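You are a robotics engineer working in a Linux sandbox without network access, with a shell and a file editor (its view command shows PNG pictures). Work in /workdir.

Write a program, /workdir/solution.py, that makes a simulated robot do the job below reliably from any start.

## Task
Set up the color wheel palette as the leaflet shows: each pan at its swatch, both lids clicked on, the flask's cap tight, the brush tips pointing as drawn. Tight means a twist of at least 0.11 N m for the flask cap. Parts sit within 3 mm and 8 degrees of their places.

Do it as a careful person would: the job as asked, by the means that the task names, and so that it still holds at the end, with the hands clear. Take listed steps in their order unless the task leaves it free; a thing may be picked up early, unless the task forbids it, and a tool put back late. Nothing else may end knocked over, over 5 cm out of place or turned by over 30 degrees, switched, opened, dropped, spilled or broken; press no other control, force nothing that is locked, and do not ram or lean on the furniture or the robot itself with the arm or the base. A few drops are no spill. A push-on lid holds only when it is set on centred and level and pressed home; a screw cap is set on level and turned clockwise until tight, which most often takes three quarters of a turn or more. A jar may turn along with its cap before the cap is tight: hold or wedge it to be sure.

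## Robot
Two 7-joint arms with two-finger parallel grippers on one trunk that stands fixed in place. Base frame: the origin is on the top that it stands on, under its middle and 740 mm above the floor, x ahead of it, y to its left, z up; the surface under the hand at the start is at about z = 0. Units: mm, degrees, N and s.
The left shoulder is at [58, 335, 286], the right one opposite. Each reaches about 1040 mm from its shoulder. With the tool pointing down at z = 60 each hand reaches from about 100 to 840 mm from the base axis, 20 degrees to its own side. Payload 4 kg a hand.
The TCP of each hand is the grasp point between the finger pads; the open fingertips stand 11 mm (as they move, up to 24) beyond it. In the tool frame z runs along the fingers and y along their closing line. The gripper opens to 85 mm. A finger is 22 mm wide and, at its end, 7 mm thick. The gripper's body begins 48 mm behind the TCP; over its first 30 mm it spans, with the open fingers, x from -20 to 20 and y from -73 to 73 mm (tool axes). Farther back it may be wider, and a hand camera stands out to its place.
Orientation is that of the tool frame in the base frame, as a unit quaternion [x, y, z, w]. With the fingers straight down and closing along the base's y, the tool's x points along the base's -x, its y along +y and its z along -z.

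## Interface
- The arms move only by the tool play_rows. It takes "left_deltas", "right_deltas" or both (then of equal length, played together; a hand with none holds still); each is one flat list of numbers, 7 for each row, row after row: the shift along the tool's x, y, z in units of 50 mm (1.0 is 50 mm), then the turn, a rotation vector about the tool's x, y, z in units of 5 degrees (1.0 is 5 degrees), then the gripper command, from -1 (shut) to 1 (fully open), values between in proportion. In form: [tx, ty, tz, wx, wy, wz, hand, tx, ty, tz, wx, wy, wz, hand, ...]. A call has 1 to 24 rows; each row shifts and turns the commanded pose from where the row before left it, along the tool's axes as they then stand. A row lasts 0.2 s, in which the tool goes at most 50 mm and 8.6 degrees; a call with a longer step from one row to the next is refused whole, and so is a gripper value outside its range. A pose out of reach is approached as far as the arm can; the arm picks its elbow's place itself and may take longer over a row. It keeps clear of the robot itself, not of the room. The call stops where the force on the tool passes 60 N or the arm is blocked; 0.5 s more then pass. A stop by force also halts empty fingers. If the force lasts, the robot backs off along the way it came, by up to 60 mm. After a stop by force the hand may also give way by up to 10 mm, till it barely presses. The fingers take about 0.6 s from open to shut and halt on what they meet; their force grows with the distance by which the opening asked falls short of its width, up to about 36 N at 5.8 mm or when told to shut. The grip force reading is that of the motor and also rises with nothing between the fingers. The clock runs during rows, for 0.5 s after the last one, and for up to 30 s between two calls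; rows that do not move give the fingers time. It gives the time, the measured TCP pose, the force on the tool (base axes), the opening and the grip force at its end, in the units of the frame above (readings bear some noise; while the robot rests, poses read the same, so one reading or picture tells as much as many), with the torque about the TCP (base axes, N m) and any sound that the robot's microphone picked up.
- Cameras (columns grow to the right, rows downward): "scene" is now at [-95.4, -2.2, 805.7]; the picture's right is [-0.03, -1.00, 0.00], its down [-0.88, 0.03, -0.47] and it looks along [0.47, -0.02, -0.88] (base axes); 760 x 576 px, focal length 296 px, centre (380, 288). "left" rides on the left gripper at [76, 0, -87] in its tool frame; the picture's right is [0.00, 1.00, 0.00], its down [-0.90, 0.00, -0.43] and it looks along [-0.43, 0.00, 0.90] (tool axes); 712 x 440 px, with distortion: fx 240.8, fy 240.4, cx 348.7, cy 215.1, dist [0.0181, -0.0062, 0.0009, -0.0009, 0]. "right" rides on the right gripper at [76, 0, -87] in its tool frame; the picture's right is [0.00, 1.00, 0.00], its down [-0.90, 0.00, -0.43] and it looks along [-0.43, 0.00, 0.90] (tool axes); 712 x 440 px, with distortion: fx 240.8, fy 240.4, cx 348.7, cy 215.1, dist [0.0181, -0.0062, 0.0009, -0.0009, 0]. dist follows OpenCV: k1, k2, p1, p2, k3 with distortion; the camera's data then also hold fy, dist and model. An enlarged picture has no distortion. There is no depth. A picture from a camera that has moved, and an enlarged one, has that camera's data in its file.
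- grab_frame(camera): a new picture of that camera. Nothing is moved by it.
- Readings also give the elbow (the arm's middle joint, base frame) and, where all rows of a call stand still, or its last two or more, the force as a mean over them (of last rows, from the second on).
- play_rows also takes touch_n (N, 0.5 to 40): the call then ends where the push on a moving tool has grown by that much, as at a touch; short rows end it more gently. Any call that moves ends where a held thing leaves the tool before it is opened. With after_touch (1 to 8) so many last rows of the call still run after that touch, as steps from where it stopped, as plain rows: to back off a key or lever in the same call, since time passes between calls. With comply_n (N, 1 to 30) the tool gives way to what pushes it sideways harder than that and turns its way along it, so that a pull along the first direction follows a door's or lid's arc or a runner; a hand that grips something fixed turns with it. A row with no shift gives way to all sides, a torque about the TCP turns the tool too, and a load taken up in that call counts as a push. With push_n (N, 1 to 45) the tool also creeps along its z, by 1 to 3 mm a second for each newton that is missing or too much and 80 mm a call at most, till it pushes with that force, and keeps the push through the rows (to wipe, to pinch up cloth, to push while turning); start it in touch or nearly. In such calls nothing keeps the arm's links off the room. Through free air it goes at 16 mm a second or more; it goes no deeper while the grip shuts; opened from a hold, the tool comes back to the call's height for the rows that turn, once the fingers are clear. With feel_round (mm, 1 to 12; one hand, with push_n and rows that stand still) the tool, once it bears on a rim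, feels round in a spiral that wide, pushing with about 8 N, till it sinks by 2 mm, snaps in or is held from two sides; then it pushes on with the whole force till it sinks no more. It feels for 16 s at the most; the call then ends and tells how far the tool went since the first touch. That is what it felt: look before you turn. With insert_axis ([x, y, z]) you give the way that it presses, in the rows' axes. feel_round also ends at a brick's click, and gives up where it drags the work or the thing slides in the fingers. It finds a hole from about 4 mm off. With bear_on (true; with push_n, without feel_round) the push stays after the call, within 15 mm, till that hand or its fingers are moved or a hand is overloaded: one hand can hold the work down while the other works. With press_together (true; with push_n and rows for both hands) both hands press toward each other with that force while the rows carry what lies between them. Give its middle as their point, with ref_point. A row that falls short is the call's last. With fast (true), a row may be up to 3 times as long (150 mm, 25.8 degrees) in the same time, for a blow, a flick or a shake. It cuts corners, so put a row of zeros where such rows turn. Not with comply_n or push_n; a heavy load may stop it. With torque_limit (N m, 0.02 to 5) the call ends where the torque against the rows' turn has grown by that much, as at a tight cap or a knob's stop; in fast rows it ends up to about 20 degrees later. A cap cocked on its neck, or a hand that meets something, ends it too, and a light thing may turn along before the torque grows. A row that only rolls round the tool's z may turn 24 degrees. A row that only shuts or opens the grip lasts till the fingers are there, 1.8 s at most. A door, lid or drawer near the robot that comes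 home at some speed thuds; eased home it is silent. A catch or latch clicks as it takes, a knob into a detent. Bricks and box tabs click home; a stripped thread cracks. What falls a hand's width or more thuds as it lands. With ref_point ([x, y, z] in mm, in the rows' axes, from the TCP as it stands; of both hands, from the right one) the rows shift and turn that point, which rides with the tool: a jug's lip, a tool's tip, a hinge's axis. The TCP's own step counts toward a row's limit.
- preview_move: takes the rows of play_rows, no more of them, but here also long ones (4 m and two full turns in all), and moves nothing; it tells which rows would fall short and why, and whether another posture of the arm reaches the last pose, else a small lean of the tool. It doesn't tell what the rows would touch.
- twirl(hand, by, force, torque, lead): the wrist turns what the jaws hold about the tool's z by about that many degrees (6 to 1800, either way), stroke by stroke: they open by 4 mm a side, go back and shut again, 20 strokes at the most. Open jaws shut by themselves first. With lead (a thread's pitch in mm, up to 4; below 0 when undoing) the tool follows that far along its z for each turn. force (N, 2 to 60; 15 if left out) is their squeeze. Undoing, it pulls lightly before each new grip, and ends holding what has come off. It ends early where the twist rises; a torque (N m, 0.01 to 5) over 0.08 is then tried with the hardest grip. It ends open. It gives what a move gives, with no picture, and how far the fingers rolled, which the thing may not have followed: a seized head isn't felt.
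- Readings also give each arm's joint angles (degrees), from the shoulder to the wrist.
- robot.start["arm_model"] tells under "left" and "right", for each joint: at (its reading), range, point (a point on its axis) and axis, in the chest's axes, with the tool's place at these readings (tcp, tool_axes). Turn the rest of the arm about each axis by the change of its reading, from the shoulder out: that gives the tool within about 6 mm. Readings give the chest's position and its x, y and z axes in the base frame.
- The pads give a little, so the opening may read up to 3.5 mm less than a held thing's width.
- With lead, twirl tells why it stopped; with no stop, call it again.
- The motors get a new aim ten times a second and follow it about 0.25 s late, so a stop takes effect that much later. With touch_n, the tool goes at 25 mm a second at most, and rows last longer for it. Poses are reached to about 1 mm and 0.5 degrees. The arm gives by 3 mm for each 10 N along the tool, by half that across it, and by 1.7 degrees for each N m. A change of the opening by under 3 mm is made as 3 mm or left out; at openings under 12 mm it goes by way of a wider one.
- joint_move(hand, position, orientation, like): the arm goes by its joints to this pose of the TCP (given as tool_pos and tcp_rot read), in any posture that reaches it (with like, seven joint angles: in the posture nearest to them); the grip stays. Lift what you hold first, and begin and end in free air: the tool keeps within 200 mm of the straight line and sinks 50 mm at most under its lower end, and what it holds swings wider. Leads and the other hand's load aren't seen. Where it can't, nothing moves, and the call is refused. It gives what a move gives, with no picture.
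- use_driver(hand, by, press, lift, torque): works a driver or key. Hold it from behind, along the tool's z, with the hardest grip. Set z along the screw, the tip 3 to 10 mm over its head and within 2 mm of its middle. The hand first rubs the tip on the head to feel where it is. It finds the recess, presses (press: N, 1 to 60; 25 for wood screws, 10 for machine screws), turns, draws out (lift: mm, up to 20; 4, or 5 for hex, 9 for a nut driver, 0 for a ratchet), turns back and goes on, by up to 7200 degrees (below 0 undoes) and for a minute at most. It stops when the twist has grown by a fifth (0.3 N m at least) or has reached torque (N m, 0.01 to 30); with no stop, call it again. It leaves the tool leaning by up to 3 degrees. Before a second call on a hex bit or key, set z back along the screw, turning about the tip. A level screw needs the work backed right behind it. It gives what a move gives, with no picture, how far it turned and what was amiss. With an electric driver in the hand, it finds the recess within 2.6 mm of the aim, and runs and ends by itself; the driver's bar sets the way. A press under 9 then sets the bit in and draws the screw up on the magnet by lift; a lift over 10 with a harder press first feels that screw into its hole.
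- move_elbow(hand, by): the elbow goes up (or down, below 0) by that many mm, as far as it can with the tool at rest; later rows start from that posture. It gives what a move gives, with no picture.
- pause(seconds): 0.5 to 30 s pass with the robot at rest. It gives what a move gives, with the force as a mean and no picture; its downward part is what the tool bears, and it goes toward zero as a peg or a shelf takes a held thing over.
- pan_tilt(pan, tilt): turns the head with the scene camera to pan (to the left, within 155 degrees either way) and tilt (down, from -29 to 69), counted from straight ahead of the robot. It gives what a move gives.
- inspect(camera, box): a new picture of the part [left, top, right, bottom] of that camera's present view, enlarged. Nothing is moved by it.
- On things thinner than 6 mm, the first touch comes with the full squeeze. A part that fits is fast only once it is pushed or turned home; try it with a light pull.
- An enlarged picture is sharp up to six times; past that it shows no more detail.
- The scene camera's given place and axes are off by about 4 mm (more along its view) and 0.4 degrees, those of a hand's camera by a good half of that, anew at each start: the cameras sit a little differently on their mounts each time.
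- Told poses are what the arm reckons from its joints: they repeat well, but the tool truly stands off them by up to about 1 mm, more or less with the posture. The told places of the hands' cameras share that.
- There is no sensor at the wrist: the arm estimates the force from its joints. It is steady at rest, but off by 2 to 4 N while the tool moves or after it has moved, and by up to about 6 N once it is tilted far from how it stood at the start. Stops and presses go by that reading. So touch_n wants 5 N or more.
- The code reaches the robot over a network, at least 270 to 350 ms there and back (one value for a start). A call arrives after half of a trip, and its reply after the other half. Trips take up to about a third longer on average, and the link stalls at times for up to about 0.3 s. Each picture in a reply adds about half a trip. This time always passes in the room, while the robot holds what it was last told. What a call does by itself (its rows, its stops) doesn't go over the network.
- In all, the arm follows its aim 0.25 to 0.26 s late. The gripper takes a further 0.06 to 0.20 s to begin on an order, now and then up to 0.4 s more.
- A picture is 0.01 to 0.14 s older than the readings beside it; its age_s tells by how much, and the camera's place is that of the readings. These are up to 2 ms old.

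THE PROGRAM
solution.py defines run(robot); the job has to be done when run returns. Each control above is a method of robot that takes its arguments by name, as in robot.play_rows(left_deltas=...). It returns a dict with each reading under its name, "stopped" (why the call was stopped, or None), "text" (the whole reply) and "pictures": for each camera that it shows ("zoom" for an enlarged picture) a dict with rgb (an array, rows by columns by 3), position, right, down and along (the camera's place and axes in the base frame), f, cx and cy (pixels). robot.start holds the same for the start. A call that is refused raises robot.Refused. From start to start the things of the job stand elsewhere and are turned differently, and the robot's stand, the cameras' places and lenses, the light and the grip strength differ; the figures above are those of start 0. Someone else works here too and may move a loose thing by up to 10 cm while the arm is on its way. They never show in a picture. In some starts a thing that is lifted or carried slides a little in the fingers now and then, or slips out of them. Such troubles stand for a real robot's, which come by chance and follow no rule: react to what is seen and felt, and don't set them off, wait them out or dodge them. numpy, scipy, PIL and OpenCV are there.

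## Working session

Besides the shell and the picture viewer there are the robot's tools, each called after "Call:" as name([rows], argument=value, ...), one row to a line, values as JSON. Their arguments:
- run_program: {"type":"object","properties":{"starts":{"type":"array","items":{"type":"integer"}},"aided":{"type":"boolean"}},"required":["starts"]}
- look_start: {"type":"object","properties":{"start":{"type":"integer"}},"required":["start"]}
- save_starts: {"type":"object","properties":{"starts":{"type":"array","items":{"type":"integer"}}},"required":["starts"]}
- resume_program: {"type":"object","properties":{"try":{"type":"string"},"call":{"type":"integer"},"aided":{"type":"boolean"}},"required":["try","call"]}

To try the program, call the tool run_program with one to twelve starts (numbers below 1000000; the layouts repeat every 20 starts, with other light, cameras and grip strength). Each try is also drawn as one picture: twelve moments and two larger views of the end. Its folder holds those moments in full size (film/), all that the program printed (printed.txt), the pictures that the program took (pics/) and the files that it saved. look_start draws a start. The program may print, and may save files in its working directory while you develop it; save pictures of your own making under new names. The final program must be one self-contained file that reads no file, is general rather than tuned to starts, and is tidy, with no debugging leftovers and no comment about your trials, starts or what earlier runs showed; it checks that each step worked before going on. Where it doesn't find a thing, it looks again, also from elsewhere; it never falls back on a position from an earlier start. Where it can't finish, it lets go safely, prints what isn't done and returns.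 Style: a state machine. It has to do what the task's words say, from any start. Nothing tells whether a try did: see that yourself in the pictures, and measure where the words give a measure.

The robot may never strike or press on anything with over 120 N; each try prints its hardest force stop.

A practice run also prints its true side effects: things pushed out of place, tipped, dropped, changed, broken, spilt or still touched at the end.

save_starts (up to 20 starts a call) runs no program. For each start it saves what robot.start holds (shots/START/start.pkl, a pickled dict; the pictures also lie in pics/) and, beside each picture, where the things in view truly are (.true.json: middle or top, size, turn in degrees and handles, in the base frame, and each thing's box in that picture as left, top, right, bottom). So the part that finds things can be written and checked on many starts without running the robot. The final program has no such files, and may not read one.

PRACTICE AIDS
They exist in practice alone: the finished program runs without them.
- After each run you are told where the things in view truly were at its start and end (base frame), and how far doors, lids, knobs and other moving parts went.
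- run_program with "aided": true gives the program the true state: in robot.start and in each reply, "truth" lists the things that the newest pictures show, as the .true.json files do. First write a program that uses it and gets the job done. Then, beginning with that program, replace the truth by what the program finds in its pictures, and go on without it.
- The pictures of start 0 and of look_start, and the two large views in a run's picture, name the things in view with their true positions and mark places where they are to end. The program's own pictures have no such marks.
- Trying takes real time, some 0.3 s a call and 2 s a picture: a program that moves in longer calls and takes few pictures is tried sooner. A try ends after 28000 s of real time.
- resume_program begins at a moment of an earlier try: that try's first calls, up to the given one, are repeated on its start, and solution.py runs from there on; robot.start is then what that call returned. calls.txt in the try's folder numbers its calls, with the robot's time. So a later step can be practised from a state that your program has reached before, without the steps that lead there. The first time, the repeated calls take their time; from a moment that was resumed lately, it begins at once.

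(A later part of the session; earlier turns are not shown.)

```bash
cd /workdir && cat src/15_kit.py src/17_find.py
```

```text
# ------------------------------------------------------------------ the kit

MAT_TOP, WHEEL_TOP = 6.0, 23.0
LEAFLET_FOOT = 178.0
# In the wheel's frame: what parts may lie on, from the mat up to the rims of the wells.
BOARD = block((-126, 126), (-197, 133), (-WHEEL_TOP, 0), 18)
WELLS = post(0, 0, 108, (0, 4.5))
TERRACES = [block((-133, 167), (-373, 307), (-WHEEL_TOP, MAT_TOP - WHEEL_TOP)), BOARD, WELLS]
# What the hands keep clear of: the board, the leaning leaflets behind it, the brushes' cradles.
FIXTURES = [BOARD, block((0, 20), (-700, 700), (0, 310)).at(pose([LEAFLET_FOOT, 0, -WHEEL_TOP], turn([0, 28, 0]))),
            *(block((x - 3, x + 3), (-180, -132), (0, 14)) for x in (-60, 0))]


def ground_under(points, wheel, beside):
    """The height of the highest terrace at each point or so far beside it."""
    local, heights = apply(inv(wheel), points), 0
    for solid in TERRACES:
        local[..., 2] = solid.frame[2, 3]
        heights = np.where(solid.distance(local) < beside, WHEEL_TOP + solid.frame[2, 3] + solid.size[2], heights)
    return heights


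# Each paint: its swatch's bearing on the wheel, and its colour beside a white of 250.
PAINTS = {"scarlet": (-90, (211, 19, 21)), "orange": (-60, (240, 103, 22)),
          "ochre": (-30, (191, 138, 27)), "lemon": (0, (250, 242, 102)),
          "turquoise": (150, (11, 186, 194)), "ultramarine": (180, (30, 64, 218)),
          "violet": (-150, (137, 44, 190)), "rose": (-120, (241, 107, 188)),
          "black": (30, (24, 24, 25)), "gray": (60, (112, 117, 127)),
          "umber": (90, (94, 40, 19)), "sap green": (120, (70, 176, 32))}


@dataclass(eq=False)
class Kind:
    name: str
    body: Solid
    period: float        # the turn about z after which it looks the same; 0 if round
    model: np.ndarray    # its edges
    patch: tuple         # its plain patch: the height, and the ranges of length and width
    spots: np.ndarray    # where its colour shows
    whites: np.ndarray   # where it is white
    tints: dict          # the colours that it comes in
    hold: float          # the height of the fingertips over its foot in a grip
    sunk: float          # how deep it sits in or over its seat
    yaws: tuple = (0,)   # the turns to try on its patch's direction
    raised: float = 0.0  # how high it mostly lies over the ground
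    drawn_on: float = 0  # how much lower it sits once it is fastened


def grid(xs, ys, zs):
    return np.array(list(itertools.product(xs, ys, zs)), float)


def brush_edges():
    """The edges of a brush's handle: its sides, the taper and the end of its butt, and its front end."""
    top, butt = spokes(range(105, 256, 10)), spokes(range(130, 231, 20))
    upright = [barrel(4.8, range(-50, 49, 7), change=HUE),
               barrel(2.0, np.arange(-59.5, -56, 0.8), change=HUE, flare=0.5),
               edges(butt * 1.8 - UP * 60, np.cross(UP, butt), -UP, HUE),
               edges(top * 4.8 + UP * 50, np.cross(UP, top), UP, HUE)]
    return moved(np.concatenate(upright), pose([0, 0, 4.8], turn([0, 90, 0])))


def flask_edges():
    corner = moved(barrel(4.5, range(5, 38, 4), range(0, 91, 15)), pose([14.5, 14.5, 0]))
    return np.concatenate([
        circle(6.4, 53, WHITER, angles=range(0, 360, 15)), circle(9.3, 52.4, ANY, FAR),
        rectangle(18.9, 18.9, 39, ANY, (-0.55, -0.02), corner=5),
        rectangle(17, 17, 42, ANY, (-1, -0.55), corner=5), rectangle(19, 19, 1, ANY, NEAR, corner=5),
        *(moved(corner, pose(rotation=yawed(angle))) for angle in range(0, 360, 90))])


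NOWHERE = np.zeros((0, 3))
PAN = Kind("pan", block((-16, 16), (-10, 10), (0, 11), 1), 180,
           np.concatenate([rectangle(15.04, 9, 11.05, MUCH_WHITER), rectangle(16.1, 10.05, 10.9, DARKER),
                           rectangle(15.7, 9.7, 1.05, ANY, NEAR)]),
           (11, (17, 40), (9, 25)), grid(range(-12, 13, 4), range(-6, 7, 4), [11]),
           rectangle(15.5, 9.5, 11, ANY)["point"],
           {f"{name} pan": colour for name, (_, colour) in PAINTS.items()}, 4.3, 4.8, (-4, 0, 4))
CUP = Kind("cup", post(0, 0, 18, (0, 24)), 0,
           np.concatenate([circle(14.97, 24, WHITER), circle(18, 23, ANY, FAR), circle(18, 1, ANY, NEAR),
                           circle(17.05, 24, DARKER, NEAR), barrel(18.1, range(4, 21, 4))]),
           (24, (25, 36), (21, 34)), grid(range(-8, 9, 4), range(-8, 9, 4), [24]),
           circle(16, 24, ANY)["point"], {"cup": (120, 118, 115)}, 14.0, 5.1)
LID = Kind("lid", post(0, 0, 21, (0, 11)), 0,
           np.concatenate([circle(21.1, 10, ANY, FAR), circle(21, 0, ANY, NOT_FAR),
                           circle(20.1, 11, ANY, NEAR), barrel(21.1, (3, 6))]),
           (9, (35, 58), (33, 50)), grid(range(-12, 13, 6), range(-12, 13, 6), [11]),
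           NOWHERE, {"lid": (35, 90, 190)}, 2.5, 5.4, drawn_on=0.8)
FLASK = Kind("flask", block((-19, 19), (-19, 19), (0, 53), 4.5), 90, flask_edges(),
             (53, (9, 16), (7, 15)), grid((-3, 0, 3), (-3, 0, 3), [53]),
             NOWHERE, {"flask": (55, 88, 95)}, 27.0, 8.0, range(-44, 45, 4))
CAP = Kind("cap", post(0, 0, 14, (0, 13.5)), 0,
           np.concatenate([circle(13.8, 12.7, ANY, FAR), circle(13.9, 0.3, ANY, NOT_FAR),
                           circle(12.9, 13.5, ANY, NEAR), barrel(14, (3, 6, 9))]),
           (11, (21, 44), (20, 36)), grid(range(-8, 9, 4), range(-8, 9, 4), [13.5]),
           NOWHERE, {"cap": (56, 55, 56)}, 4.0, 2.0, drawn_on=7.3)
BRUSH = Kind("brush", block((-60, 103), (-4.8, 4.8), (0, 9.6), 1), 360, brush_edges(),
             (5, (92, 128), (6, 16)), grid(range(-45, 46, 6), (-3, 3), [8]),
             NOWHERE, {"red brush": (170, 22, 20), "green brush": (35, 115, 50)}, -4.0, 6.0,
             (-2, -1, 0, 1, 2), 10.0)
KINDS = (PAN, CUP, LID, FLASK, CAP, BRUSH)


@dataclass(eq=False)
class Step:
    """One part of the leaflet: its seat in the wheel's frame, or on the part of an earlier step."""
    name: str
    kind: Kind
    tint: str
    seat: np.ndarray
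    under: "Step" = None
    placed: np.ndarray = None    # where its part was seen to sit, in the wheel's frame
    setbacks: int = 0


def leaflet():
    steps = [Step(f"{name} pan", PAN, f"{name} pan", pose(rotation=yawed(bearing)) @ pose([88, 0, 0]))
             for name, (bearing, _) in PAINTS.items()]
    cups = [Step(f"{side} cup", CUP, "cup", pose([0, y, 0])) for side, y in (("left", 46.2), ("right", -46.2))]
    lids = [Step(f"{cup.name}'s lid", LID, "lid", pose([0, 0, 18.6]), cup) for cup in cups]
    flask = Step("flask", FLASK, "flask", pose())
    return [*steps, *cups, *lids, flask, Step("flask's cap", CAP, "cap", pose([0, 0, 51]), flask),
            Step("green brush", BRUSH, "green brush", pose([-30, -171, 7.2])),
            Step("red brush", BRUSH, "red brush", pose([-30, -141, 7.2]))]


def wheel_edges():
    """The rims of the wheel's wells, and its swatches."""
    well = np.concatenate([
        moved(np.concatenate([rectangle(16.43, 10.4, 3.7, WHITER, corner=2.5, spacing=5),
                              rectangle(18.98, 12.96, 4.8, DARKER, corner=4, spacing=5)]), pose([88, 0, 0])),
        circle(118.26, 0, ANY, angles=range(-7, 8, 2))])
    ring = np.concatenate([circle(18.53, 3.93, WHITER, angles=range(0, 360, 15)),
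                           circle(21.51, 5.05, DARKER, angles=range(0, 360, 15))])
    return np.concatenate([
        *(moved(well, pose(rotation=yawed(angle))) for angle in range(0, 360, 30)),
        *(moved(ring, pose([0, y, 0])) for y in (-46.2, 46.2)),
        rectangle(19.49, 19.49, 6.9, WHITER, spacing=4), rectangle(22.6, 22.6, 8, DARKER, corner=4, spacing=4)])


WHEEL = wheel_edges()


# ------------------------------------------------------------------ finding things

@dataclass(eq=False)
class Thing:
    kind: Kind
    frame: np.ndarray
    agreement: float
    unlike: dict    # for each tint of its kind, how unlike it looks
    grain: float    # the size of a pixel on it

    @property
    def solid(self):
        return self.kind.body.at(self.frame)

    @property
    def middle(self):
        return apply(self.frame, UP * self.kind.body.size[2] / 2)

    @property
    def tint(self):
        return min(self.unlike, key=self.unlike.get)

    @property
    def oddness(self):
        return self.unlike[self.tint]

    @property
    def merit(self):
        return self.agreement - 0.5 * self.oddness - tilt_of(self.frame) / 300

    def pool(self, other):
        """Takes in the colour that another view gives it; the finer view counts more."""
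        share = self.grain ** 2 / (self.grain ** 2 + other.grain ** 2)
        self.unlike = {tint: own + share * (other.unlike[tint] - own) for tint, own in self.unlike.items()}

    def shows_in(self, view):
        return view.sees(apply(self.frame, self.kind.spots)).all()

    def overlaps(self, other):
        return min(self.solid.distance(other.middle), other.solid.distance(self.middle)) < 2


def hue_of(colours):
    """Each colour's hue as a pure colour, and how much of it there is (0 for gray, up to 1)."""
    low, high = np.min(colours, -1, keepdims=True), np.max(colours, -1, keepdims=True)
    return (colours - low) / (high - low + 1), np.minimum((high - low) / (0.3 * high + 10), 1)[..., 0]


def unlikeness(colours, wanted, whites=(160, 330)):
    """How unlike the colours are to the wanted ones, when white lies in that range; 0 is alike, 1 quite different."""
    (hue, strength), (wanted_hue, wanted_strength) = hue_of(colours), hue_of(np.array(wanted))
    brightest, dimmest = (np.max(colours, -1) / np.maximum(white, 1) for white in whites)
    shade = np.max(wanted, -1) / 250
    return norm([np.minimum(strength, wanted_strength) * norm(hue - wanted_hue, axis=-1),
                 0.7 * (strength - wanted_strength),
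                 1.5 * (shade - np.clip(shade, dimmest, brightest))], axis=0)


def unlike_paint(colours, paints, white):
    """The unlikeness of colours beside a white; where that is at its limit, the paints may be washed out by glare."""
    unlike = []
    for gain in np.linspace(1, 1.75, 6):
        bright = gain * np.array(paints)
        washed = np.minimum(bright + 0.4 * np.maximum(bright.max(-1, keepdims=True) - 255, 0), 255)
        unlike.append(unlikeness(colours, washed, [white] * 2) + (gain - 1) * np.interp(white, (235, 252), (1.5, 0.2)))
    return np.min(unlike, 0)


def as_thing(kind, view, frame, agreement=0.0):
    """The part with its colour judged; that of a fitted pan by what does not lie in shadow."""
    percentile = 85 if kind is PAN and agreement else 50
    spots, whites = (apply(frame, points) for points in (kind.spots, kind.whites))
    seen, wanted = view.sees(spots), list(kind.tints.values())
    colour = np.percentile(view.colours(spots[seen] if seen.any() else spots), percentile, axis=0)
    unlike = (unlike_paint(colour, wanted, np.percentile(view.colours(whites).max(1), 70)) if len(whites)
              else unlikeness(colour, wanted))
    return Thing(kind, frame, agreement, dict(zip(kind.tints, unlike)), float(view.grain(frame[:3, 3])))


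@functools.lru_cache(1)
def patches(view):
    """Compact patches that stand out all around: their middle's pixel, length, width and yaw."""
    whiteness = cv2.GaussianBlur(view.rgb.min(2), (0, 0), 0.6)
    redness = cv2.GaussianBlur(view.rgb[..., 0].astype(np.float32) - view.rgb[..., 1], (0, 0), 2)
    roughness = cv2.morphologyEx(cv2.GaussianBlur(view.rgb, (0, 0), 1), cv2.MORPH_GRADIENT, np.ones((3, 3))).max(2)
    masks = itertools.chain((whiteness > level for level in (*range(14, 80, 6), *range(80, 250, 10))),
                            (redness > level for level in (-65, -50, -38, -28, 45, 65, 85, 110)),
                            (roughness > level for level in (5, 8, 13, 22)))
    found = []
    for mask in masks:
        for outline in cv2.findContours(mask.astype(np.uint8), cv2.RETR_LIST, cv2.CHAIN_APPROX_NONE)[0]:
            if not 36 < len(outline) < 2500:
                continue
            flat = view.onto(outline[:, 0], 15)[:, :2].astype(np.float32)
            middle, sides, yaw = cv2.minAreaRect(flat)
            if cv2.contourArea(flat) > 0.66 * sides[0] * sides[1] and min(sides) > 5:
                found.append((view.project(np.array([*middle, 15])), max(sides), min(sides),
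                              yaw + 90 * (sides[1] > sides[0])))
    return found


def patches_like(view, z, lengths, widths):
    """One place and yaw for each cluster of patches that have the size when at the level z."""
    clusters = []
    scale = (view.eye[2] - z) / (view.eye[2] - 15)
    for pixel, length, width, yaw in patches(view):
        if lengths[0] < length * scale < lengths[1] and widths[0] < width * scale < widths[1]:
            place = view.onto(pixel, z)
            near = [cluster for cluster in clusters if norm(cluster[0][0] - place) < 3.5]
            if near:
                near[0].append((place, yaw))
            else:
                clusters.append([(place, yaw)])
    return [cluster[len(cluster) // 2] for cluster in sorted(clusters, key=len, reverse=True)]


def find_wheel(view):
    """The wheel's frame from its ring of swatches, or None."""
    bearings = np.array([bearing for bearing, _ in PAINTS.values()])
    colours = np.array([colour for _, colour in PAINTS.values()])
    guesses = np.array([pose(place, yawed(yaw + 90 + flip)) @ pose([-114, 0, 0]) @ pose(rotation=yawed(-bearing))
                        for place, yaw in patches_like(view, WHEEL_TOP, (28, 44), (5, 13))
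                        for flip in (0, 180) for bearing in bearings])
    if not len(guesses):
        return None
    swatches, gaps = (apply(guesses, 114 * spokes(bearings + shift)) for shift in (0, 15))
    unlike = unlike_paint(view.colours(swatches), colours, view.colours(gaps).min(-1))
    likeness = (np.maximum(1 - unlike / 0.7, 0) * view.sees(swatches)).sum(1)
    for best in np.argsort(-likeness)[:3]:
        if likeness[best] < 2.5:
            break
        frame = guesses[best]
        frame = best_guess(WHEEL[::5], view, tries(frame, frame[:3, 3], range(-6, 7), range(-6, 7),
                                                   [0], [0], [0], range(-3, 4)))
        for tilt in (0.1, 0.5):
            frame, agreement = fit(WHEEL, view, frame, (3, 3, 5, tilt, tilt, 2), 2)
        if agreement > 0.3:
            return frame
    return None


def by_its_ends(view, frame, turns):
    """A brush's frame slid along the line in which it shows, to where its handle's ends are seen."""
    middle = apply(frame, [-5, 0, 4.8])
    across = unit(np.cross(middle - view.eye, frame[:3, 0]))
    axes = np.column_stack([frame[:3, 0], across, np.cross(frame[:3, 0], across)])
    guesses = [tries(nudged(frame, np.append(np.zeros(3), frame[:3, 2] * angle), middle), middle,
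                     np.arange(-14, 14, 0.7), [0], (0, -2, 2, -4, 4, -7, 7), [0], [0], [0], axes=axes)
               for angle in turns]
    return best_guess(BRUSH.model[np.abs(BRUSH.model["point"][:, 0] + 1) > 50], view, np.concatenate(guesses))


def settle(kind, view, near, scope=1, margin=0.05):
    """The part that lies within scope of the pose near; level, unless leaning agrees better by the margin."""
    few = kind.model[::1 if kind is BRUSH else 1 + len(kind.model) // 110]
    top, steps = UP * kind.patch[0], range(-scope, scope + 1)
    flat = pose(apply(near, top) - top, yawed(yaw_of(near)))
    axes = flat[:3, :3]

    def fitted(guess, leeway, reach=1.5):
        spread = (3, 3, 5, 0.1 if kind is BRUSH else leeway, leeway, 6)
        frame, agreement = fit(kind.model, view, guess, spread, reach, axes)
        if kind is BRUSH:
            return fit(kind.model, view, by_its_ends(view, frame, (0, 180)), spread, 1, axes)
        return frame, agreement

    def leaning(start, bearing):
        shifts, yaws = (-1.5, 0, 1.5), (-6, 0, 6) if kind in (PAN, FLASK) else [0]
        return best_guess(few, view, tries(start, apply(start, top), shifts, shifts, [0], [0], (10, 17, 24), yaws,
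                                           axes=axes @ yawed(bearing)))

    guesses = tries(flat, apply(flat, top), steps, steps, [0], [0], [0], kind.yaws, axes=axes)
    frame, agreement = fitted(best_guess(few, view, guesses), 0.2)
    if 0.15 < agreement < 1 - margin:
        start = shifted(frame, apply(flat, top) - apply(frame, top)) if agreement < 0.5 else frame
        guesses = [near, *(leaning(start, bearing) for bearing in range(0, 360, 180 if kind is BRUSH else 45))]
        best, _ = max((fitted(guess, 8, 2) for guess in guesses), key=lambda result: result[1])
        best, better = fitted(best, 8)
        if better > agreement + margin + 0.1 * (kind is BRUSH):
            frame, agreement = best, better
    return as_thing(kind, view, frame, agreement)


def rested(thing, view, wheel):
    """The thing as it would lie on the terraces in the same line of sight, if the view bears that out."""
    kind, frame = thing.kind, thing.frame
    skin, top = kind.body.skin(1.5), UP * kind.patch[0]
    foot, pixel = skin[skin[:, 2] == 0], view.project(apply(frame, top))
    for _ in range(2):
        heights = ground_under(apply(frame, foot), wheel, 0.1)
        if kind.raised or heights.max() > WHEEL_TOP:
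            return thing
        *slopes, z = linprog(UP, -(foot + UP), -heights, bounds=(None, None)).x
        axes = yawed(yaw_of(frame)) @ turn(np.cross(np.degrees(np.arcsin(np.clip([*slopes, 0], -1, 1))), UP))
        frame = pose(view.onto(pixel, z + (axes @ top)[2]) - axes @ top, axes)
    leeway = 0.2 if tilt_of(frame) < 1 else 2
    frame, agreement = fit(kind.model, view, frame, (3, 3, 0.5, leeway, leeway, 6), 1.5)
    return as_thing(kind, view, frame, thing.agreement) if agreement > 0.6 * thing.agreement else thing


def aligned(thing, frame):
    """Of the poses in which the thing looks the same, the one nearest to the frame."""
    turned = yaw_of(inv(thing.frame) @ frame)
    period = thing.kind.period
    return thing.frame @ pose(rotation=yawed(turned - wrapped(turned, period) if period else turned))


def centred(kind, held, planned):
    """A part's pose in the tool's frame once the pads have pushed it square and to their middle."""
    pitch = turn_of(held[:3, :3] @ planned[:3, :3].T)[1]
    return pose(held[:3, 3] * (1, 0, 1), turn([0, pitch, 0]) @ planned[:3, :3])


def gripped(kind, view, guess, last, tool, width):
    """The pose of the part in the fingers, and its agreement; it may have slid from the guess and its last pose."""
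    def worth(result):
        """The agreement, less something for a shift in depth, which the picture hardly shows."""
        return result[1] - 0.015 * abs((result[0] - guess)[:3, 3] @ unit(guess[:3, 3] - view.eye))

    x, y, _ = apply(inv(tool) @ guess, kind.model["point"]).T
    model, axes = kind.model[(x > 13) | (np.abs(y - np.mean(y)) < width / 2 - 0.6)], tool[:3, :3]
    stayed = max((fit(model, view, each, (2, 1, 0.7, 0.7, 3, 0.7), 2, axes) for each in (guess, last)), key=worth)
    if worth(stayed) > 0.93:
        return stayed
    start = shifted(guess, axes[:, 1] * (axes[:, 1] @ (stayed[0] - guess)[:3, 3]))
    few, pitches = model[::1 + len(model) // 100], np.arange(-4, 5) * (2 if kind is BRUSH else 5)
    guesses = [best_guess(few, view, tries(start, apply(tool, UP * 20), xs, [0], zs, [0], pitches, [0], axes=axes))
               for xs in np.arange(-9.5, 10).reshape(4, -1) for zs in np.linspace(-6, 7, 12).reshape(4, -1)]
    slid = max((fit(model, view, each, (2, 1, 3, 1, 5, 1), 1.5, axes) for each in guesses), key=worth)
    return slid if worth(slid) > worth(stayed) + 0.05 else stayed


def find_things(view, wheel):
    """The parts that the view shows on this side of the leaflets."""
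    found = []
    for kind, ground in itertools.product(KINDS, (MAT_TOP / 2, WHEEL_TOP)):
        height, lengths, widths = kind.patch
        for place, yaw in patches_like(view, ground + kind.raised + height, lengths, widths):
            local = apply(inv(wheel), place) * (1, 1, 0)
            if local[0] > LEAFLET_FOOT or (BOARD.distance(local) <= 0) != (ground == WHEEL_TOP):
                continue
            rough = as_thing(kind, view, pose(place - UP * height, yawed(yaw)))
            if rough.oddness < 0.55 and not any(other.merit > 0.75 and rough.overlaps(other) for other in found):
                thing = settle(kind, view, rough.frame, 1 if kind in (PAN, FLASK) else 5)
                if thing.merit > (0.62 if ground == WHEEL_TOP else 0.54) and thing.shows_in(view):
                    found.append(thing)
    things = []
    for thing in sorted(found, key=lambda thing: 0.3 * (thing.kind is CAP) - thing.merit):
        if not any(thing.overlaps(other) for other in things):
            things.append(rested(thing, view, wheel))
    return things


def lens_mount(views, wheels):
    """From the wheel as several views have it: how the camera sits off its told place, the wheel, the worst miss."""
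    marks = 90 * spokes([0, 90, 180, 270])

    def misses(values):
        mount = pose(values[:3], turn(values[3:6]))
        true = apply(pose([*values[6:8], WHEEL_TOP], yawed(values[8])), marks)
        seen = [apply(view.told @ mount @ inv(view.frame) @ wheel, marks) for view, wheel in zip(views, wheels)]
        return np.append(seen - true, values[:6] * np.repeat([0.1, 1], 3))

    solved = least_squares(misses, [0, 0, 0, 0, 0, 0, *wheels[0][:2, 3], yaw_of(wheels[0])])
    return (pose(solved.x[:3], turn(solved.x[3:6])), pose([*solved.x[6:8], WHEEL_TOP], yawed(solved.x[8])),
            np.abs(solved.fun).max())
```

```bash
cd /workdir && cat src/20_chain.py src/40_plan.py dev.py inj.py lg.py rp.py ed.py dd.py
```

```text
# ------------------------------------------------------------------ kinematics

class Chain:
    """An arm's seven joints; its methods work on many postures at once."""

    def __init__(self, model, chest):
        self.limits = np.array(model["range"], float)
        self.points = apply(chest, model["point"])
        self.axes = unit(np.array(model["axis"]) @ chest[:3, :3].T)
        tool_axes = Rotation.from_matrix(np.transpose(model["tool_axes"])).as_matrix()
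        self.tool = chest @ pose(model["tcp"], tool_axes)
        tools, points, axes = self.forward(-np.array([model["at"]]))
        self.tool, self.points, self.axes = tools[0], points[0], axes[0]
        self.shoulder = self.points[1]

    def forward(self, postures):
        """The tool's pose, and a point and the direction of each joint's axis."""
        count = len(postures)
        rotation, origin = np.tile(np.eye(3), (count, 1, 1)), np.zeros((count, 3))
        points, axes = np.empty((count, 7, 3)), np.empty((count, 7, 3))
        for joint, angle in enumerate(np.radians(postures).T[:, :, None, None]):
            cross = np.cross(np.eye(3), self.axes[joint])
            points[:, joint] = rotation @ self.points[joint] + origin
            axes[:, joint] = rotation @ self.axes[joint]
            rotation = rotation @ (np.eye(3) + np.sin(angle) * cross
                                   + (1 - np.cos(angle)) * cross @ cross)
            origin = points[:, joint] - rotation @ self.points[joint]
        return pose(origin, rotation) @ self.tool, points, axes

    def follow(self, postures, goals, rounds=2):
        """The least joint motion toward the goals, as the arm makes it, and what is missed."""
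        for _ in range(rounds):
            tools, points, axes = self.forward(postures)
            twist = goals[:, :3, :3] @ np.swapaxes(tools[:, :3, :3], 1, 2)
            error = np.hstack([(goals[:, :3, 3] - tools[:, :3, 3]) / 300,
                               (twist[:, [2, 0, 1], [1, 2, 0]] - twist[:, [1, 2, 0], [2, 0, 1]]) / 2])
            effect = np.concatenate([np.cross(axes, tools[:, None, :3, 3] - points) / 300, axes], 2)
            square = np.swapaxes(effect, 1, 2) @ effect + 1e-5 * np.eye(6)
            step = (effect @ np.linalg.solve(square, error[..., None]))[..., 0]
            postures = postures + np.clip(np.degrees(step), -25, 25)
        return postures, norm(error, axis=1) * 300

    def reach(self, goals, swivels):
        """Elbow-up postures for the goals, with the upper arm rolled by the swivels."""
        wrists = apply(goals, [apply(inv(self.tool), self.points[5])])[:, 0]
        toward = wrists - self.shoulder
        postures = np.zeros((len(goals), 7))
        bearing = np.degrees(np.arctan2(toward[:, 1], toward[:, 0])) * np.sign(self.axes[0, 2])
        postures[:, 0], postures[:, 1] = bearing + 0.7 * swivels, 25
        postures[:, 2], postures[:, 3] = swivels, 110
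        free = [0, 1, 3]
        for _ in range(8):
            _, points, axes = self.forward(postures)
            effect = np.cross(axes[:, free], points[:, [5]] - points[:, free])
            square = np.swapaxes(effect, 1, 2) @ effect + np.eye(3)
            step = (effect @ np.linalg.solve(square, (wrists - points[:, 5])[..., None]))[..., 0]
            postures[:, free] += np.clip(np.degrees(step), -25, 25)
        forearm = self.forward(postures)[0][:, :3, :3] @ self.tool[:3, :3].T
        rest = np.swapaxes(forearm, 1, 2) @ goals[:, :3, :3] @ self.tool[:3, :3].T
        angles = np.degrees(np.stack([np.arctan2(rest[:, 1, 2], rest[:, 0, 2]),
                                      np.arccos(np.clip(rest[:, 2, 2], -1, 1)),
                                      np.arctan2(rest[:, 2, 1], -rest[:, 2, 0])], 1))
        postures[:, 4:] = angles * np.sign(self.axes[[4, 5, 6], [2, 1, 2]])
        postures, missed = self.follow(postures, goals)
        return wrapped(postures), missed

    def slack(self, postures):
        """Degrees left to the nearest joint limit or to a stretched-out wrist."""
        room = np.minimum(postures - self.limits[:, 0], self.limits[:, 1] - postures)
        room[:, 3] *= 3
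        return np.minimum(room.min(1), 1.5 * np.abs(postures[:, 5]) - 8)


# ------------------------------------------------------------------ planning a move

@dataclass
class Plan:
    arm: Arm
    grasp: np.ndarray      # the tool in the part's frame
    width: float           # of the part, between the pads
    opening: float         # of the fingers on their way to it
    posture: np.ndarray    # of the arm where it looks at the part
    twist: np.ndarray      # the part in its seat's frame
    spin: float            # the turn about the vertical on the way there
    height: float          # of the part's foot on that way


def backed(tools, height):
    """The tool drawn back along its own axis by the given height."""
    return shifted(tools, tools[..., :3, 2] / tools[..., 2:3, 2] * np.asarray(height)[..., None])


def lookouts(tools):
    return backed(tools, TRAVEL_HEIGHT + 24 - tools[..., 2, 3])


def detour(thing):
    """The shift ahead that first takes a lifted part out from beside a shoulder."""
    x, y, _ = thing.middle
    return np.array([max(240 - x, 0) * (abs(y) > 280), 0, 0])


def grasps(thing, wheel):
    """The ways to take a part by its sides above the ground, each with the part's width there and a cost."""
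    kind, size, found = thing.kind, thing.kind.body.size, []
    for yaw, lean, aside in itertools.product(range(0, 360, 180 if kind is BRUSH else 90 if kind.period else 20),
                                              (0, 10, 20, 30, 40, 50, -10, -20, -30),
                                              (0, -4, 4, -8, 8) if kind is PAN else [0]):
        width, axes = size[0 if yaw % 180 == 90 else 1], tool_down(yaw, lean)
        corners = grid((-11, 11), np.outer((-1, 1), (width / 2, width / 2 + 11)).ravel(), [0]) @ axes.T
        dip = -corners[:, 2].min()
        highest = 4 if kind is BRUSH else size[2] - 2 + 0.3 * dip
        tip = yawed(yaw) @ [aside, 0, min(kind.hold + max(dip - 1, 0), highest)]
        corners = apply(thing.frame, corners + tip)
        extra = max((ground_under(corners, wheel, 2) + 1.3 - corners[:, 2]).max(), 0) / thing.frame[2, 2]
        if tip[2] + extra <= highest:
            cost = (abs(lean) * (3 if kind in (CAP, BRUSH) else 0.8 if lean > 0 else 1.2) + 12 * (width > size[1])
                    + 5 * (extra + abs(aside)))
            found.append((pose(tip + UP * extra - axes[:, 2] * tip_reach(width), axes), width, cost))
    if not found:
        raise Setback("the fingers cannot get at it")
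    return [np.array(column) for column in zip(*found)]


def plan_move(arms, thing, seat, wheel, height, solids, shunned):
    """The easiest way to bring the thing to its seat, with its foot carried at the height."""
    kind = thing.kind
    holds, widths, hold_costs = grasps(thing, wheel)
    twists = pose(rotation=yawed(np.arange(0, 360, kind.period or 30)))
    options = []
    for arm in arms:
        if arm.sign * thing.frame[1, 3] < -220:
            continue
        chain = arm.chain
        hold, swivel = np.indices((len(holds), len(SWIVELS))).reshape(2, -1)
        picks = thing.frame @ holds[hold]
        postures, missed = chain.reach(picks, np.take(SWIVELS, swivel))
        looking, missed_there = chain.follow(postures, lookouts(picks), 5)
        slack = np.minimum(chain.slack(postures), chain.slack(looking))
        good = np.flatnonzero((np.maximum(missed, missed_there) < 1) & (slack > 4))
        if not len(good):
            continue
        pick, twist, long_way = grid(good, range(len(twists)), range(2)).astype(int).T
        places = seat @ twists[twist] @ holds[hold[pick]]
        spins = wrapped(yaw_of(places @ inv(picks[pick])))
        spins -= 360 * np.sign(spins) * long_way
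        useful = np.abs(spins) < (270 if kind.period else 130)
        pick, twist, places, spins = (each[useful] for each in (pick, twist, places, spins))
        starts = shifted(picks[pick], UP * (height - thing.frame[2, 3]) + detour(thing))
        ends = shifted(places, UP * (height - seat[2, 3]))
        moving, slack = postures[pick], slack[pick]
        for goals in (*(shifted(starts, -share * detour(thing)) for share in (1, 0.66, 0.33)),
                      *(between(starts, ends, share, spins) for share in np.linspace(0, 1, 13)), places):
            moving, missed = chain.follow(moving, goals, 3)
            slack = np.minimum(slack, np.where(missed < 3, chain.slack(moving), -1))
        costs = (hold_costs[hold[pick]] + 1.2 * np.maximum(20 - slack, 0) + 0.04 * np.abs(spins)
                 + 0.02 * np.abs(looking[pick] - arm.read("joint angles")).max(1) + 2 * (swivel[pick] > 0)
                 + 20 * (arm.sign * (thing.frame[1, 3] - seat[1, 3]) < 0))
        for other, tool in shunned:
            alike = (15 * (other is arm) * (angle_between(picks, tool) < 25)
                     + 10 * (np.abs(picks[:, :3, 1] @ tool[:3, 1]) > 0.85))
            costs += (alike * (norm((picks - tool)[:, :3, 3], axis=1) < 30))[pick]
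        options += [(costs[n], Plan(arm, holds[hold[pick[n]]], widths[hold[pick[n]]], 0, looking[pick[n]],
                                    twists[twist[n]], spins[n], height), starts[n], ends[n])
                    for n in np.flatnonzero(slack > 4)]
    return roomiest(sorted(options, key=lambda option: option[0]), thing, seat, solids)


def roomiest(options, thing, seat, solids):
    """Of the options in the order of their cost, the best when the room for the hand counts too."""
    known = {}

    def room(tool, opening):
        key = (np.round(tool, 2) + 0).tobytes(), opening
        if key not in known:
            known[key] = clearance(tool, opening, solids)
        return known[key]

    best, least = None, np.inf
    for cost, plan, start, end in options:
        if cost >= least:
            break
        pick, place = thing.frame @ plan.grasp, seat @ plan.twist @ plan.grasp
        plan.opening = plan.width + (14 if room(pick, plan.width + 14) > 3 else 8)
        rooms = np.array([room(pick, plan.opening), room(place, plan.width + 7), room(lookouts(pick), WIDE_OPEN) - 5])
        cost += 6 * np.maximum(4 - rooms, 0).sum()
        if cost < least and rooms.min() > 0.3:
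            way = [*(shifted(start, -share * detour(thing)) for share in (1, 0.5)),
                   *between(start, end, np.linspace(0, 1, 7), plan.spin)]
            if clearance(way, plan.width, solids) > 0.3:
                best, least = plan, cost
    if best is None:
        raise Setback("no hand can bring it to its place")
    return best


# ================= dev hooks (never part of the final file)
import time as _time, pickle as _pickle, os as _os
np.set_printoptions(precision=2, suppress=True, linewidth=200)
_LOG = None; _T0 = _time.time(); _N = [0]; _JOB = [None]; _TRUTH = {}
def L(*a):
    global _LOG
    if _LOG is None: _LOG = open('log.txt', 'w')
    print(*a, file=_LOG, flush=True)
def P(f): return '%s r%s' % (f[:3, 3].round(2), turn_of(f[:3, :3]).round(1))
def PY(f): return '%s yaw %.1f tilt %.1f' % (f[:3, 3].round(2), yaw_of(f), tilt_of(f))
class _R:
    def __init__(s, r): s.r = r; s.start = r.start; s.Refused = r.Refused
    def __getattr__(s, name):
        def call(**k):
            _N[0] += 1
            try: o = getattr(s.r, name)(**k)
            except s.r.Refused as e:
                L('   #%d %s REFUSED %s' % (_N[0], name, e)); raise
            if name in ('inspect', 'grab_frame'):
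                _TRUTH['now'] = o.get('truth') or []
                L('   #%d %s %s %s' % (_N[0], name, k.get('camera'), k.get('box'))); return o
            h = k.get('hand') or ('left' if 'left_deltas' in k else 'right')
            if name == 'twirl': L('   keys', [k for k in o if not k.startswith(('left', 'right'))], repr(o.get('fingers rolled')))
            extra = [l for l in o['text'].split('\n') if not l.startswith(('left_', 'right_', 'chest', 'head', 'clock')) and 'joints allow' not in l]
            L('   #%d %s %s n%d %s p%s F%s w%.1f t%.0f %s' % (_N[0], name, h[0], len(k.get(h + '_deltas', [])) // 7, {a: b for a, b in k.items() if a in ('touch_n', 'push_n')} or '',
              o[h + '_tool_pos'], o[h + '_contact_force'], o[h + '_width'], o['clock'], ' | '.join(extra)[:400]))
            return o
        return call
def _truth(thing):
    best = None
    for t in _TRUTH.get('now', []):
        d = thing.middle - t['centre']
        if norm(d) < 25 and (best is None or norm(d) < norm(best[1])): best = (t['name'], d)
    return 'vs %s %s' % (best[0][:10], best[1].round(1)) if best else ''
def _wrap(owner, name, after=None, before=None):
    f = getattr(owner, name) if owner else globals()[name]
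    def g(*a, **k):
        if before: before(*a, **k)
        o = f(*a, **k)
        if after: after(o, *a, **k)
        return o
    if owner: setattr(owner, name, g)
    else: globals()[name] = g
for _s in State:
    if hasattr(Job, _s.name.lower()):
        _wrap(Job, _s.name.lower(), before=lambda job, _s=_s: L('== %s %s (real %.0f cpu %.0f)' % (_s.name, job.step.name if job.step else '', _time.time() - _T0, _time.process_time())))
_wrap(Job, 'count', before=lambda job, st, tr: L('!! SETBACK', st.name, tr))
_wrap(None, 'lens_mount', lambda o, *a: L('  mount', P(o[0]), 'wheel', PY(o[1]), 'miss %.2f' % o[2]))
_wrap(None, 'find_wheel', lambda o, *a: L('  find_wheel', None if o is None else PY(o)))
_wrap(None, 'plan_move', lambda o, arms, th, *a: L('  plan', o.arm.side, 'thing', PY(th.frame), 'agr %.2f odd %.2f' % (th.agreement, th.oddness), _truth(th), 'lean %.0f w %.0f/%.0f spin %.0f h %.0f' % (np.degrees(np.arcsin(o.grasp[2, 0])), o.width, o.opening, o.spin, o.height), 'q', o.posture.round()))
_wrap(None, 'aligned', lambda o, th, fr: L('  near', PY(th.frame), 'agr %.2f odd %.2f' % (th.agreement, th.oddness), 'moved', (o - fr)[:3, 3].round(1), '%.1f' % angle_between(o, fr), _truth(th)))
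_wrap(None, 'gripped', lambda o, kind, view, guess, last, tool, width: L('  held', (inv(tool) @ o[0])[:3, 3].round(2), 'dr', turn_of((inv(tool) @ o[0] @ inv(guess) @ tool)[:3, :3]).round(1), 'd', (inv(tool) @ o[0] - inv(tool) @ guess)[:3, 3].round(2), 'agr %.2f' % o[1]))
_fit = fit
def fit(model, views, guess, spread, *a, **k):
    o = _fit(model, views, guess, spread, *a, **k)
    if model is WHEEL: L('  wheel', PY(o[0]), 'agr %.2f' % o[1])
    return o
_wrap(Job, 'sight_held', lambda o, job: L('  off seat', P(inv(job.seat_of(job.step) @ job.plan.twist) @ job.arm.tool @ job.held)))
_wrap(Job, 'height_of_held', lambda o, job: L('  down', P(inv(job.seat_of(job.step) @ job.plan.twist) @ job.arm.tool @ job.held)))
_wrap(Job, 'sits', lambda o, job, step, view, *a: L('  sits', step.name, o[1], PY(inv(job.seat_of(step)) @ o[0].frame), 'agr %.2f unlike %.2f' % (o[0].agreement, o[0].unlike[step.tint])))
_wrap(Job, 'take_stock', lambda o, job, view: L('  stock', len(job.things), ' '.join('%s%s%.1f' % (min(t.unlike, key=t.unlike.get)[:4], t.middle.round().astype(int), t.merit) for t in job.things if view.sees(t.middle[None])[0]).replace('  ', ' ')))
_REC = []; _ZOOMS = [0]
def _looked(view, cam, frame, points, tiles=(1, 1)):
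    n = tiles[0] * tiles[1]
    view.rec = dict(zooms=list(range(_ZOOMS[0], _ZOOMS[0] + n)), mount=cam.mount, blinds=[], truth=_TRUTH.get('now'), call=_N[0])
    _ZOOMS[0] += n
_wrap(Camera, 'look', _looked)
_wrap(Arm, 'look', lambda view, *a: view.rec.update(blinds=[(b.frame, b.size, b.corner) for b in view.blinds]))
_wrap(None, 'gripped', lambda o, kind, view, guess, last, tool, width: _REC.append(dict(what='held', kind=kind.name, view=view.rec, guess=guess, last=last, width=width, tool=tool, out=o, step=_JOB[0].step.name)))
_wrap(Job, 'run', before=lambda job: _JOB.__setitem__(0, job))
_wrap(Job, 'sits', lambda o, job, step, view, *a: _REC.append(dict(what='sits', kind=step.kind.name, view=view.rec, seat=job.seat_of(step), out=(o[0].frame, o[0].agreement), step=step.name, wheel=job.wheel, placed=[(b.frame, b.size, b.corner) for b in job.placed(step, step.under)])))
_wrap(Job, 'take_stock', lambda o, job, view: _REC.append(dict(what='stock', view=view.rec, wheel=job.wheel, things=[(t.kind.name, t.frame) for t in job.things])))
_settle = settle
def settle(kind, view, near, scope=1, *a, **k):
    o = _settle(kind, view, near, scope, *a, **k)
    if scope == 3: _REC.append(dict(what='near', kind=kind.name, view=view.rec, guess=near, out=(o.frame, o.agreement), step=_JOB[0].step.name))
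    return o
_run = run
def run(robot):
    try: _run(_R(robot))
    finally: _pickle.dump(_REC, open('rec.pkl', 'wb')); L('END real %.0f cpu %.0f' % (_time.time() - _T0, _time.process_time()))


# ================= dev: deliberate drops (never part of the final file)
_DROPPED = {}; _RNG = [None]
_carry = Job.carry
def _dropping_carry(self):
    arm, plan = self.arm, self.plan
    if _RNG[0] is None: _RNG[0] = np.random.default_rng(int(abs(arm.robot.start['left_tool_pos'][0] * 10)))
    rng = _RNG[0]
    if self.step.name in _DROPPED or rng.random() > (0.45 if self.step.kind is PAN else 0.3 if self.step.kind is FLASK else 0.6):
        _DROPPED[self.step.name] = 0
        return _carry(self)
    _DROPPED[self.step.name] = 1
    L('== CARRY-DROP', self.step.name)
    arm.lift(plan.height - self.thing.frame[2, 3], step=12)
    arm.line(shifted(arm.aim, detour(self.thing)))
    goal = self.over_seat(plan.height - self.seat_of(self.step)[2, 3])
    count = int(max(norm((goal - arm.aim)[:3, 3]) / 25, abs(plan.spin) / 7)) + 2
    frames = between(arm.aim, goal, np.arange(1, count + 1) / count, plan.spin)
    at = min(int(rng.integers(0, count)), 20); frames = frames[:at + 3]
    steps = inv([arm.aim, *frames[:-1]]) @ frames
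    rows = np.column_stack([steps[:, :3, 3] / 50, turn_of(steps[:, :3, :3]) / 5, np.where(np.arange(len(frames)) >= at, 2 * (plan.width + 16) / WIDE_OPEN - 1, -1)])
    arm.note(arm.robot.play_rows(**{f"{arm.side}_deltas": rows.ravel().tolist()}))
    arm.aim, arm.holds, arm.opening = arm.tool, None, plan.width + 16
    L('  DROP', self.step.name, 'at row', at, 'of', count, 'near', frames[at][:3, 3].round(), 'height', plan.height)
    raise Setback('dropped on purpose')
Job.carry = _dropping_carry
"""lg.py run step-name [from-state]: the log of one step"""
import sys,re,glob
run=glob.glob('runs/'+sys.argv[1]+'*')[0]; name=sys.argv[2]; on=False; n=0
states=sys.argv[3].split(',') if len(sys.argv)>3 else None
for l in open(run+'/log.txt'):
    if l.startswith('=='): on=(name in l) and (states is None or l.split()[1] in states)
    if on and not l.startswith('  stock') and ' inspect ' not in l:
        l=re.sub(r'\s+',' ',l.rstrip()).replace('stopped in row','stop row').replace('; the commanded pose is now the measured one','').replace('play_rows ','').replace("the force on the tool changed by as much as was asked","TOUCH").split("; the commanded")[0]
        print(l[:230])
"""dev: replay of recorded views"""
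from dd import *
import sys
for f in sorted(glob.glob('src/*.py')): exec(open(f).read())
KN={k.name:k for k in KINDS}
_Z={}
def recs(run,what=None,kind=None):
    R=pickle.load(open(run+'/rec.pkl','rb'))
    for r in R: r['run']=run
    return [r for r in R if (what is None or r['what']==what) and (kind is None or r.get('kind')==kind)]
def allrecs(pre,what=None,kind=None): return [r for run in sorted(glob.glob('runs/'+pre+'*')) if os.path.exists(run+'/rec.pkl') for r in recs(run,what,kind)]
def vw(r):
    run=r['run']
    if run not in _Z: _Z[run]=sorted(glob.glob(run+'/pics/*_zoom.png'),key=lambda f:int(os.path.basename(f).split('_')[0]))
    v=r['view']; return View([loadpic(_Z[run][i]) for i in v['zooms']],v['mount']).behind([Solid(*b) for b in v['blinds']])
def crop(v,kind,frames,rad=26,size=420,text='',cols=((255,0,255),(0,255,255),(255,255,0))):
    c=apply(frames[0],UP*kind.body.size[2]/2); u=v.project(c); sc=size/(2*rad/v.grain(c))
    im=cv2.warpAffine(v.rgb,np.array([[sc,0,size/2-sc*u[0]],[0,sc,size/2-sc*u[1]]]),(size,size),flags=cv2.INTER_CUBIC)
    for f,col in zip(frames,cols):
        if col is None: continue
        P,_,_,sh=v.visible(kind.model,f)
        for p in (v.project(P[sh])-u)*sc+size/2: cv2.circle(im,tuple(np.round(p*16).astype(int)),20,col,-1,cv2.LINE_AA,4)
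    cv2.putText(im,text,(4,16),0,.5,(0,0,0),3); cv2.putText(im,text,(4,16),0,.5,(255,255,255),1)
    return im
def tag(r): return '%s#%d %s'%(r['run'].split('start')[1],r['view']['call'],r.get('step','')[:9])
def sub(f,a,b):
    s=open('src/'+f).read(); assert s.count(a)==1,(f,a,s.count(a)); open('src/'+f,'w').write(s.replace(a,b))
def subdef(f,start,end,new):
    s=open('src/'+f).read(); assert s.count(start)==1,(start,s.count(start)); i=s.index(start); j=s.index(end,i+len(start)) if end else len(s)
    open('src/'+f,'w').write(s[:i]+new+s[j:])
"""dev: load the survey collections"""
import glob,json,pickle,cv2,numpy as np,os
np.set_printoptions(precision=2,suppress=True,linewidth=170)
def loadpic(png):
    d=json.load(open(png[:-4]+'.json')); d['rgb']=cv2.imread(png)[:,:,::-1].copy(); return d
def save(n,rgb): cv2.imwrite(n,np.ascontiguousarray(np.clip(rgb,0,255).astype(np.uint8)[:,:,::-1]))
RUNS=sorted(glob.glob('runs/010_*')+glob.glob('runs/011_*'))
def survey(run):
    F=sorted(glob.glob(run+'/pics/*_zoom.png')); o=pickle.load(open(run+'/c1.pkl','rb')); out={}; i=0; truth={}
    for k,v in o.items():
        out[k]=[loadpic(f) for f in F[i:i+len(v)]]; i+=len(v)
        for z in v:
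            for t in (z['truth'] or []):
                key=(t['name'],round(t['centre'][0]/10),round(t['centre'][1]/10)); truth[key]=t
    return out,list(truth.values())
def tiled(ims,cols):
    H=max(i.shape[0] for i in ims);W=max(i.shape[1] for i in ims); rows=-(-len(ims)//cols)
    o=np.zeros((rows*H,cols*W,3),np.uint8)
    for k,i in enumerate(ims): o[k//cols*H:k//cols*H+i.shape[0],k%cols*W:k%cols*W+i.shape[1]]=np.clip(i,0,255)
    return o
def mosaic(ps):
    f=ps[0]['f']; x0=min(-p['cx'] for p in ps); y0=min(-p['cy'] for p in ps)
    x1=max(p['rgb'].shape[1]-p['cx'] for p in ps); y1=max(p['rgb'].shape[0]-p['cy'] for p in ps)
    o=np.zeros((int(y1-y0),int(x1-x0),3),np.uint8)
    for p in ps: cv2.warpAffine(p['rgb'],np.float32([[1,0,-p['cx']-x0],[0,1,-p['cy']-y0]]),o.shape[1::-1],o,borderMode=cv2.BORDER_TRANSPARENT)
    return dict(ps[0],rgb=o,cx=-x0,cy=-y0)
```

```bash
cd /workdir && ls runs | tail -20 && python lg.py 020_start60 "orange" SEAT | head -60; diff <(sed -n '/^class Arm/,/def gazes/p' src_018/30_robot.py) <(sed -n '/^class Arm/,/def gazes/p' src/30_robot.py)
```

```text
018_start65
018_start67
019_start100
019_start101
019_start102
019_start103
019_start104
019_start105
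019_start106
019_start107
019_start108
019_start109
019_start110
019_start111
020_start60
020_start61
020_start62
020_start63
020_start68
020_start69
== SEAT orange pan (real 87 cpu 17)
 held [ 0.38 0.69 28.6 ] dr [ 0.1 -0.3 -0.1] d [0.79 0.69 0.11] agr 0.89
 wheel [340.49 24.31 23.52] yaw 0.1 tilt 0.0 agr 0.95
 off seat [ 0.61 -0.6 25.05] r[-0.7 -0.4 -0.3]
 #55 l n1 p[384.5, -52.7, 63.1] F[0.8, -0.1, -0.1] w19.6 t110
 #56 l n3 p[384.5, -50.5, 58.7] F[-0.3, -1.7, 0.5] w19.6 t111
 held [ 0.42 0.69 28.59] dr [ 0.2 -0.2 -0.1] d [0.83 0.69 0.11] agr 0.99
 wheel [340.37 24.24 23.56] yaw 0.2 tilt 0.1 agr 0.93
 off seat [ 1.18 -1.26 7.18] r[-0.1 -0.1 -0.3]
 #58 l n1 p[384.5, -52.4, 63.3] F[-1.3, 1.2, -1.1] w19.6 t113
 #59 l n3 p[384.6, -50.4, 58.4] F[0.2, -2.0, -0.8] w19.6 t114
 held [ 0.43 0.67 28.59] dr [ 0.2 -0.2 -0.1] d [0.84 0.67 0.1 ] agr 0.97
 wheel [340.29 24.19 23.51] yaw 0.2 tilt 0.0 agr 0.95
 off seat [ 1.08 -1.86 7.22] r[-0.2 -0.1 -0.4]
 #61 l n1 p[384.0, -52.9, 63.6] F[1.9, -1.7, -2.3] w19.6 t116
 #62 l n3 p[385.4, -51.0, 58.9] F[-0.3, -0.4, 1.1] w19.6 t118
 held [ 0.42 0.69 28.58] dr [ 0.2 -0.3 -0.1] d [0.82 0.69 0.09] agr 0.95
 wheel [340.31 24. 23.37] yaw 0.2 tilt 0.0 agr 0.96
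 off seat [ 0.44 -1.6 7.36] r[-0.2 -0.1 -0.3]
 #64 l n1 p[383.5, -52.4, 63.0] F[2.0, -0.4, -1.5] w19.6 t119
 #65 l n3 p[385.1, -51.1, 58.6] F[1.0, -0.6, -0.5] w19.6 t121
 held [ 0.42 0.66 28.58] dr [ 0.3 -0.2 -0.1] d [0.83 0.66 0.1 ] agr 0.99
 wheel [340.39 24.04 23.35] yaw 0.2 tilt 0.0 agr 0.95
 off seat [ 0.48 -1.67 6.98] r[-0.2 -0.1 -0.4]
 #67 l n1 p[384.2, -52.1, 63.2] F[-0.1, -0.1, -1.4] w19.6 t123
 #68 l n3 p[385.1, -50.8, 59.2] F[1.1, -0.7, -1.0] w19.6 t124
 held [ 0.43 0.66 28.58] dr [ 0.3 -0.2 -0.1] d [0.84 0.66 0.09] agr 0.97
 wheel [340.39 24.06 23.43] yaw 0.2 tilt 0.0 agr 0.96
 off seat [ 0.67 -1.7 7.4 ] r[-0.3 -0.1 -0.4]
 #70 l n1 p[384.2, -52.3, 63.5] F[1.2, -0.9, -0.4] w19.6 t126
 #71 l n3 p[384.4, -51.3, 58.7] F[0.7, -1.6, -0.3] w19.6 t127
 held [ 0.41 0.65 28.58] dr [ 0.3 -0.3 -0.1] d [0.82 0.65 0.1 ] agr 0.98
 wheel [340.32 24.05 23.41] yaw 0.2 tilt 0.0 agr 0.95
 off seat [ 0.65 -1.18 7.31] r[-0.3 -0.1 -0.4]
 #73 l n1 p[383.9, -52.6, 63.5] F[1.4, 0.0, -1.1] w19.6 t129
 #74 l n3 p[385.1, -51.0, 59.1] F[0.8, -0.4, -1.1] w19.6 t130
 held [ 0.41 0.64 28.59] dr [ 0.3 -0.3 -0.1] d [0.82 0.64 0.1 ] agr 0.99
 wheel [340.38 24.05 23.35] yaw 0.2 tilt 0.0 agr 0.95
 off seat [ 0.72 -1.81 7.56] r[-0.3 -0.1 -0.4]
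 #76 l n1 p[384.8, -53.0, 63.2] F[0.8, -0.2, -1.4] w19.6 t132
 #77 l n3 p[384.3, -51.0, 59.1] F[0.3, -0.1, -0.7] w19.6 t134
 held [ 0.43 0.65 28.57] dr [ 0.4 -0.2 -0.1] d [0.83 0.65 0.09] agr 0.99
 wheel [340.48 24.32 23.44] yaw 0.2 tilt 0.0 agr 0.99
 off seat [ 0.91 -1.11 7.41] r[-0.3 -0.1 -0.4]
 #79 l n1 p[384.4, -53.0, 63.7] F[0.7, 0.1, -0.5] w19.6 t135
 #80 l n3 p[385.2, -50.4, 59.1] F[1.6, 0.2, -2.2] w19.6 t137
 held [ 0.43 0.64 28.58] dr [ 0.4 -0.2 -0. ] d [0.84 0.64 0.09] agr 0.97
 wheel [340.4 24.12 23.42] yaw 0.2 tilt 0.0 agr 0.95
 off seat [ 1.04 -2.04 7.85] r[-0.3 -0.1 -0.4]
 #82 l n1 p[384.2, -52.5, 63.0] F[1.2, -0.5, -2.3] w19.6 t138
 #83 l n3 p[385.3, -51.1, 59.2] F[0.3, 1.0, -0.2] w19.6 t140
!! SETBACK SEAT it does not go into its seat
== SEAT orange pan (real 148 cpu 23)
 held [-0.61 0.69 28.3 ] dr [-0.1 -0.1 0. ] d [-1.12 0.69 0.02] agr 0.88
 wheel [340.26 24.39 23.29] yaw 0.0 tilt 0.0 agr 0.97
 off seat [-1.05 1.31 26.41] r[-0. 0.1 0.6]
 #108 l n1 p[384.6, -53.6, 63.4] F[0.6, 1.3, -1.7] w19.6 t197
 #109 l n3 p[385.9, -51.9, 59.7] F[0.8, -0.7, -0.5] w19.6 t198
 held [-0.65 0.73 28.37] dr [-0.1 -0. 0. ] d [-1.16 0.73 0.09] agr 0.98
 wheel [340.39 24.21 23.24] yaw 0.2 tilt 0.1 agr 0.94
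5c5,7
<         self.robot, self.side, self.sign, self.reply = robot, side, 1 if side == "left" else -1, robot.start
---
>         self.robot, self.side, self.sign = robot, side, 1 if side == "left" else -1
>         self.reply = self.tool = None
>         self.note(robot.start)
16,18c18,20
<     @property
<     def tool(self):
<         return pose(self.read("tool_pos"), Rotation.from_quat(self.read("tcp_rot")).as_matrix())
---
>     def note(self, reply):
>         self.reply = reply
>         self.tool = pose(self.read("tool_pos"), Rotation.from_quat(self.read("tcp_rot")).as_matrix())
25,26c27,30
<         blinds = [solid.at(self.tool) for solid in gripper(self.read("width") + 2)]
<         return self.camera.look(self.tool @ self.lens, points, tiles, blinds)
---
>         """A view of the points; the tool's pose is brought up to the moment of that view."""
>         view = self.camera.look(self.tool @ self.lens, points, tiles)
>         self.tool = view.told @ inv(self.lens)
>         return view.behind([solid.at(self.tool) for solid in gripper(self.read("width") + 2)])
```

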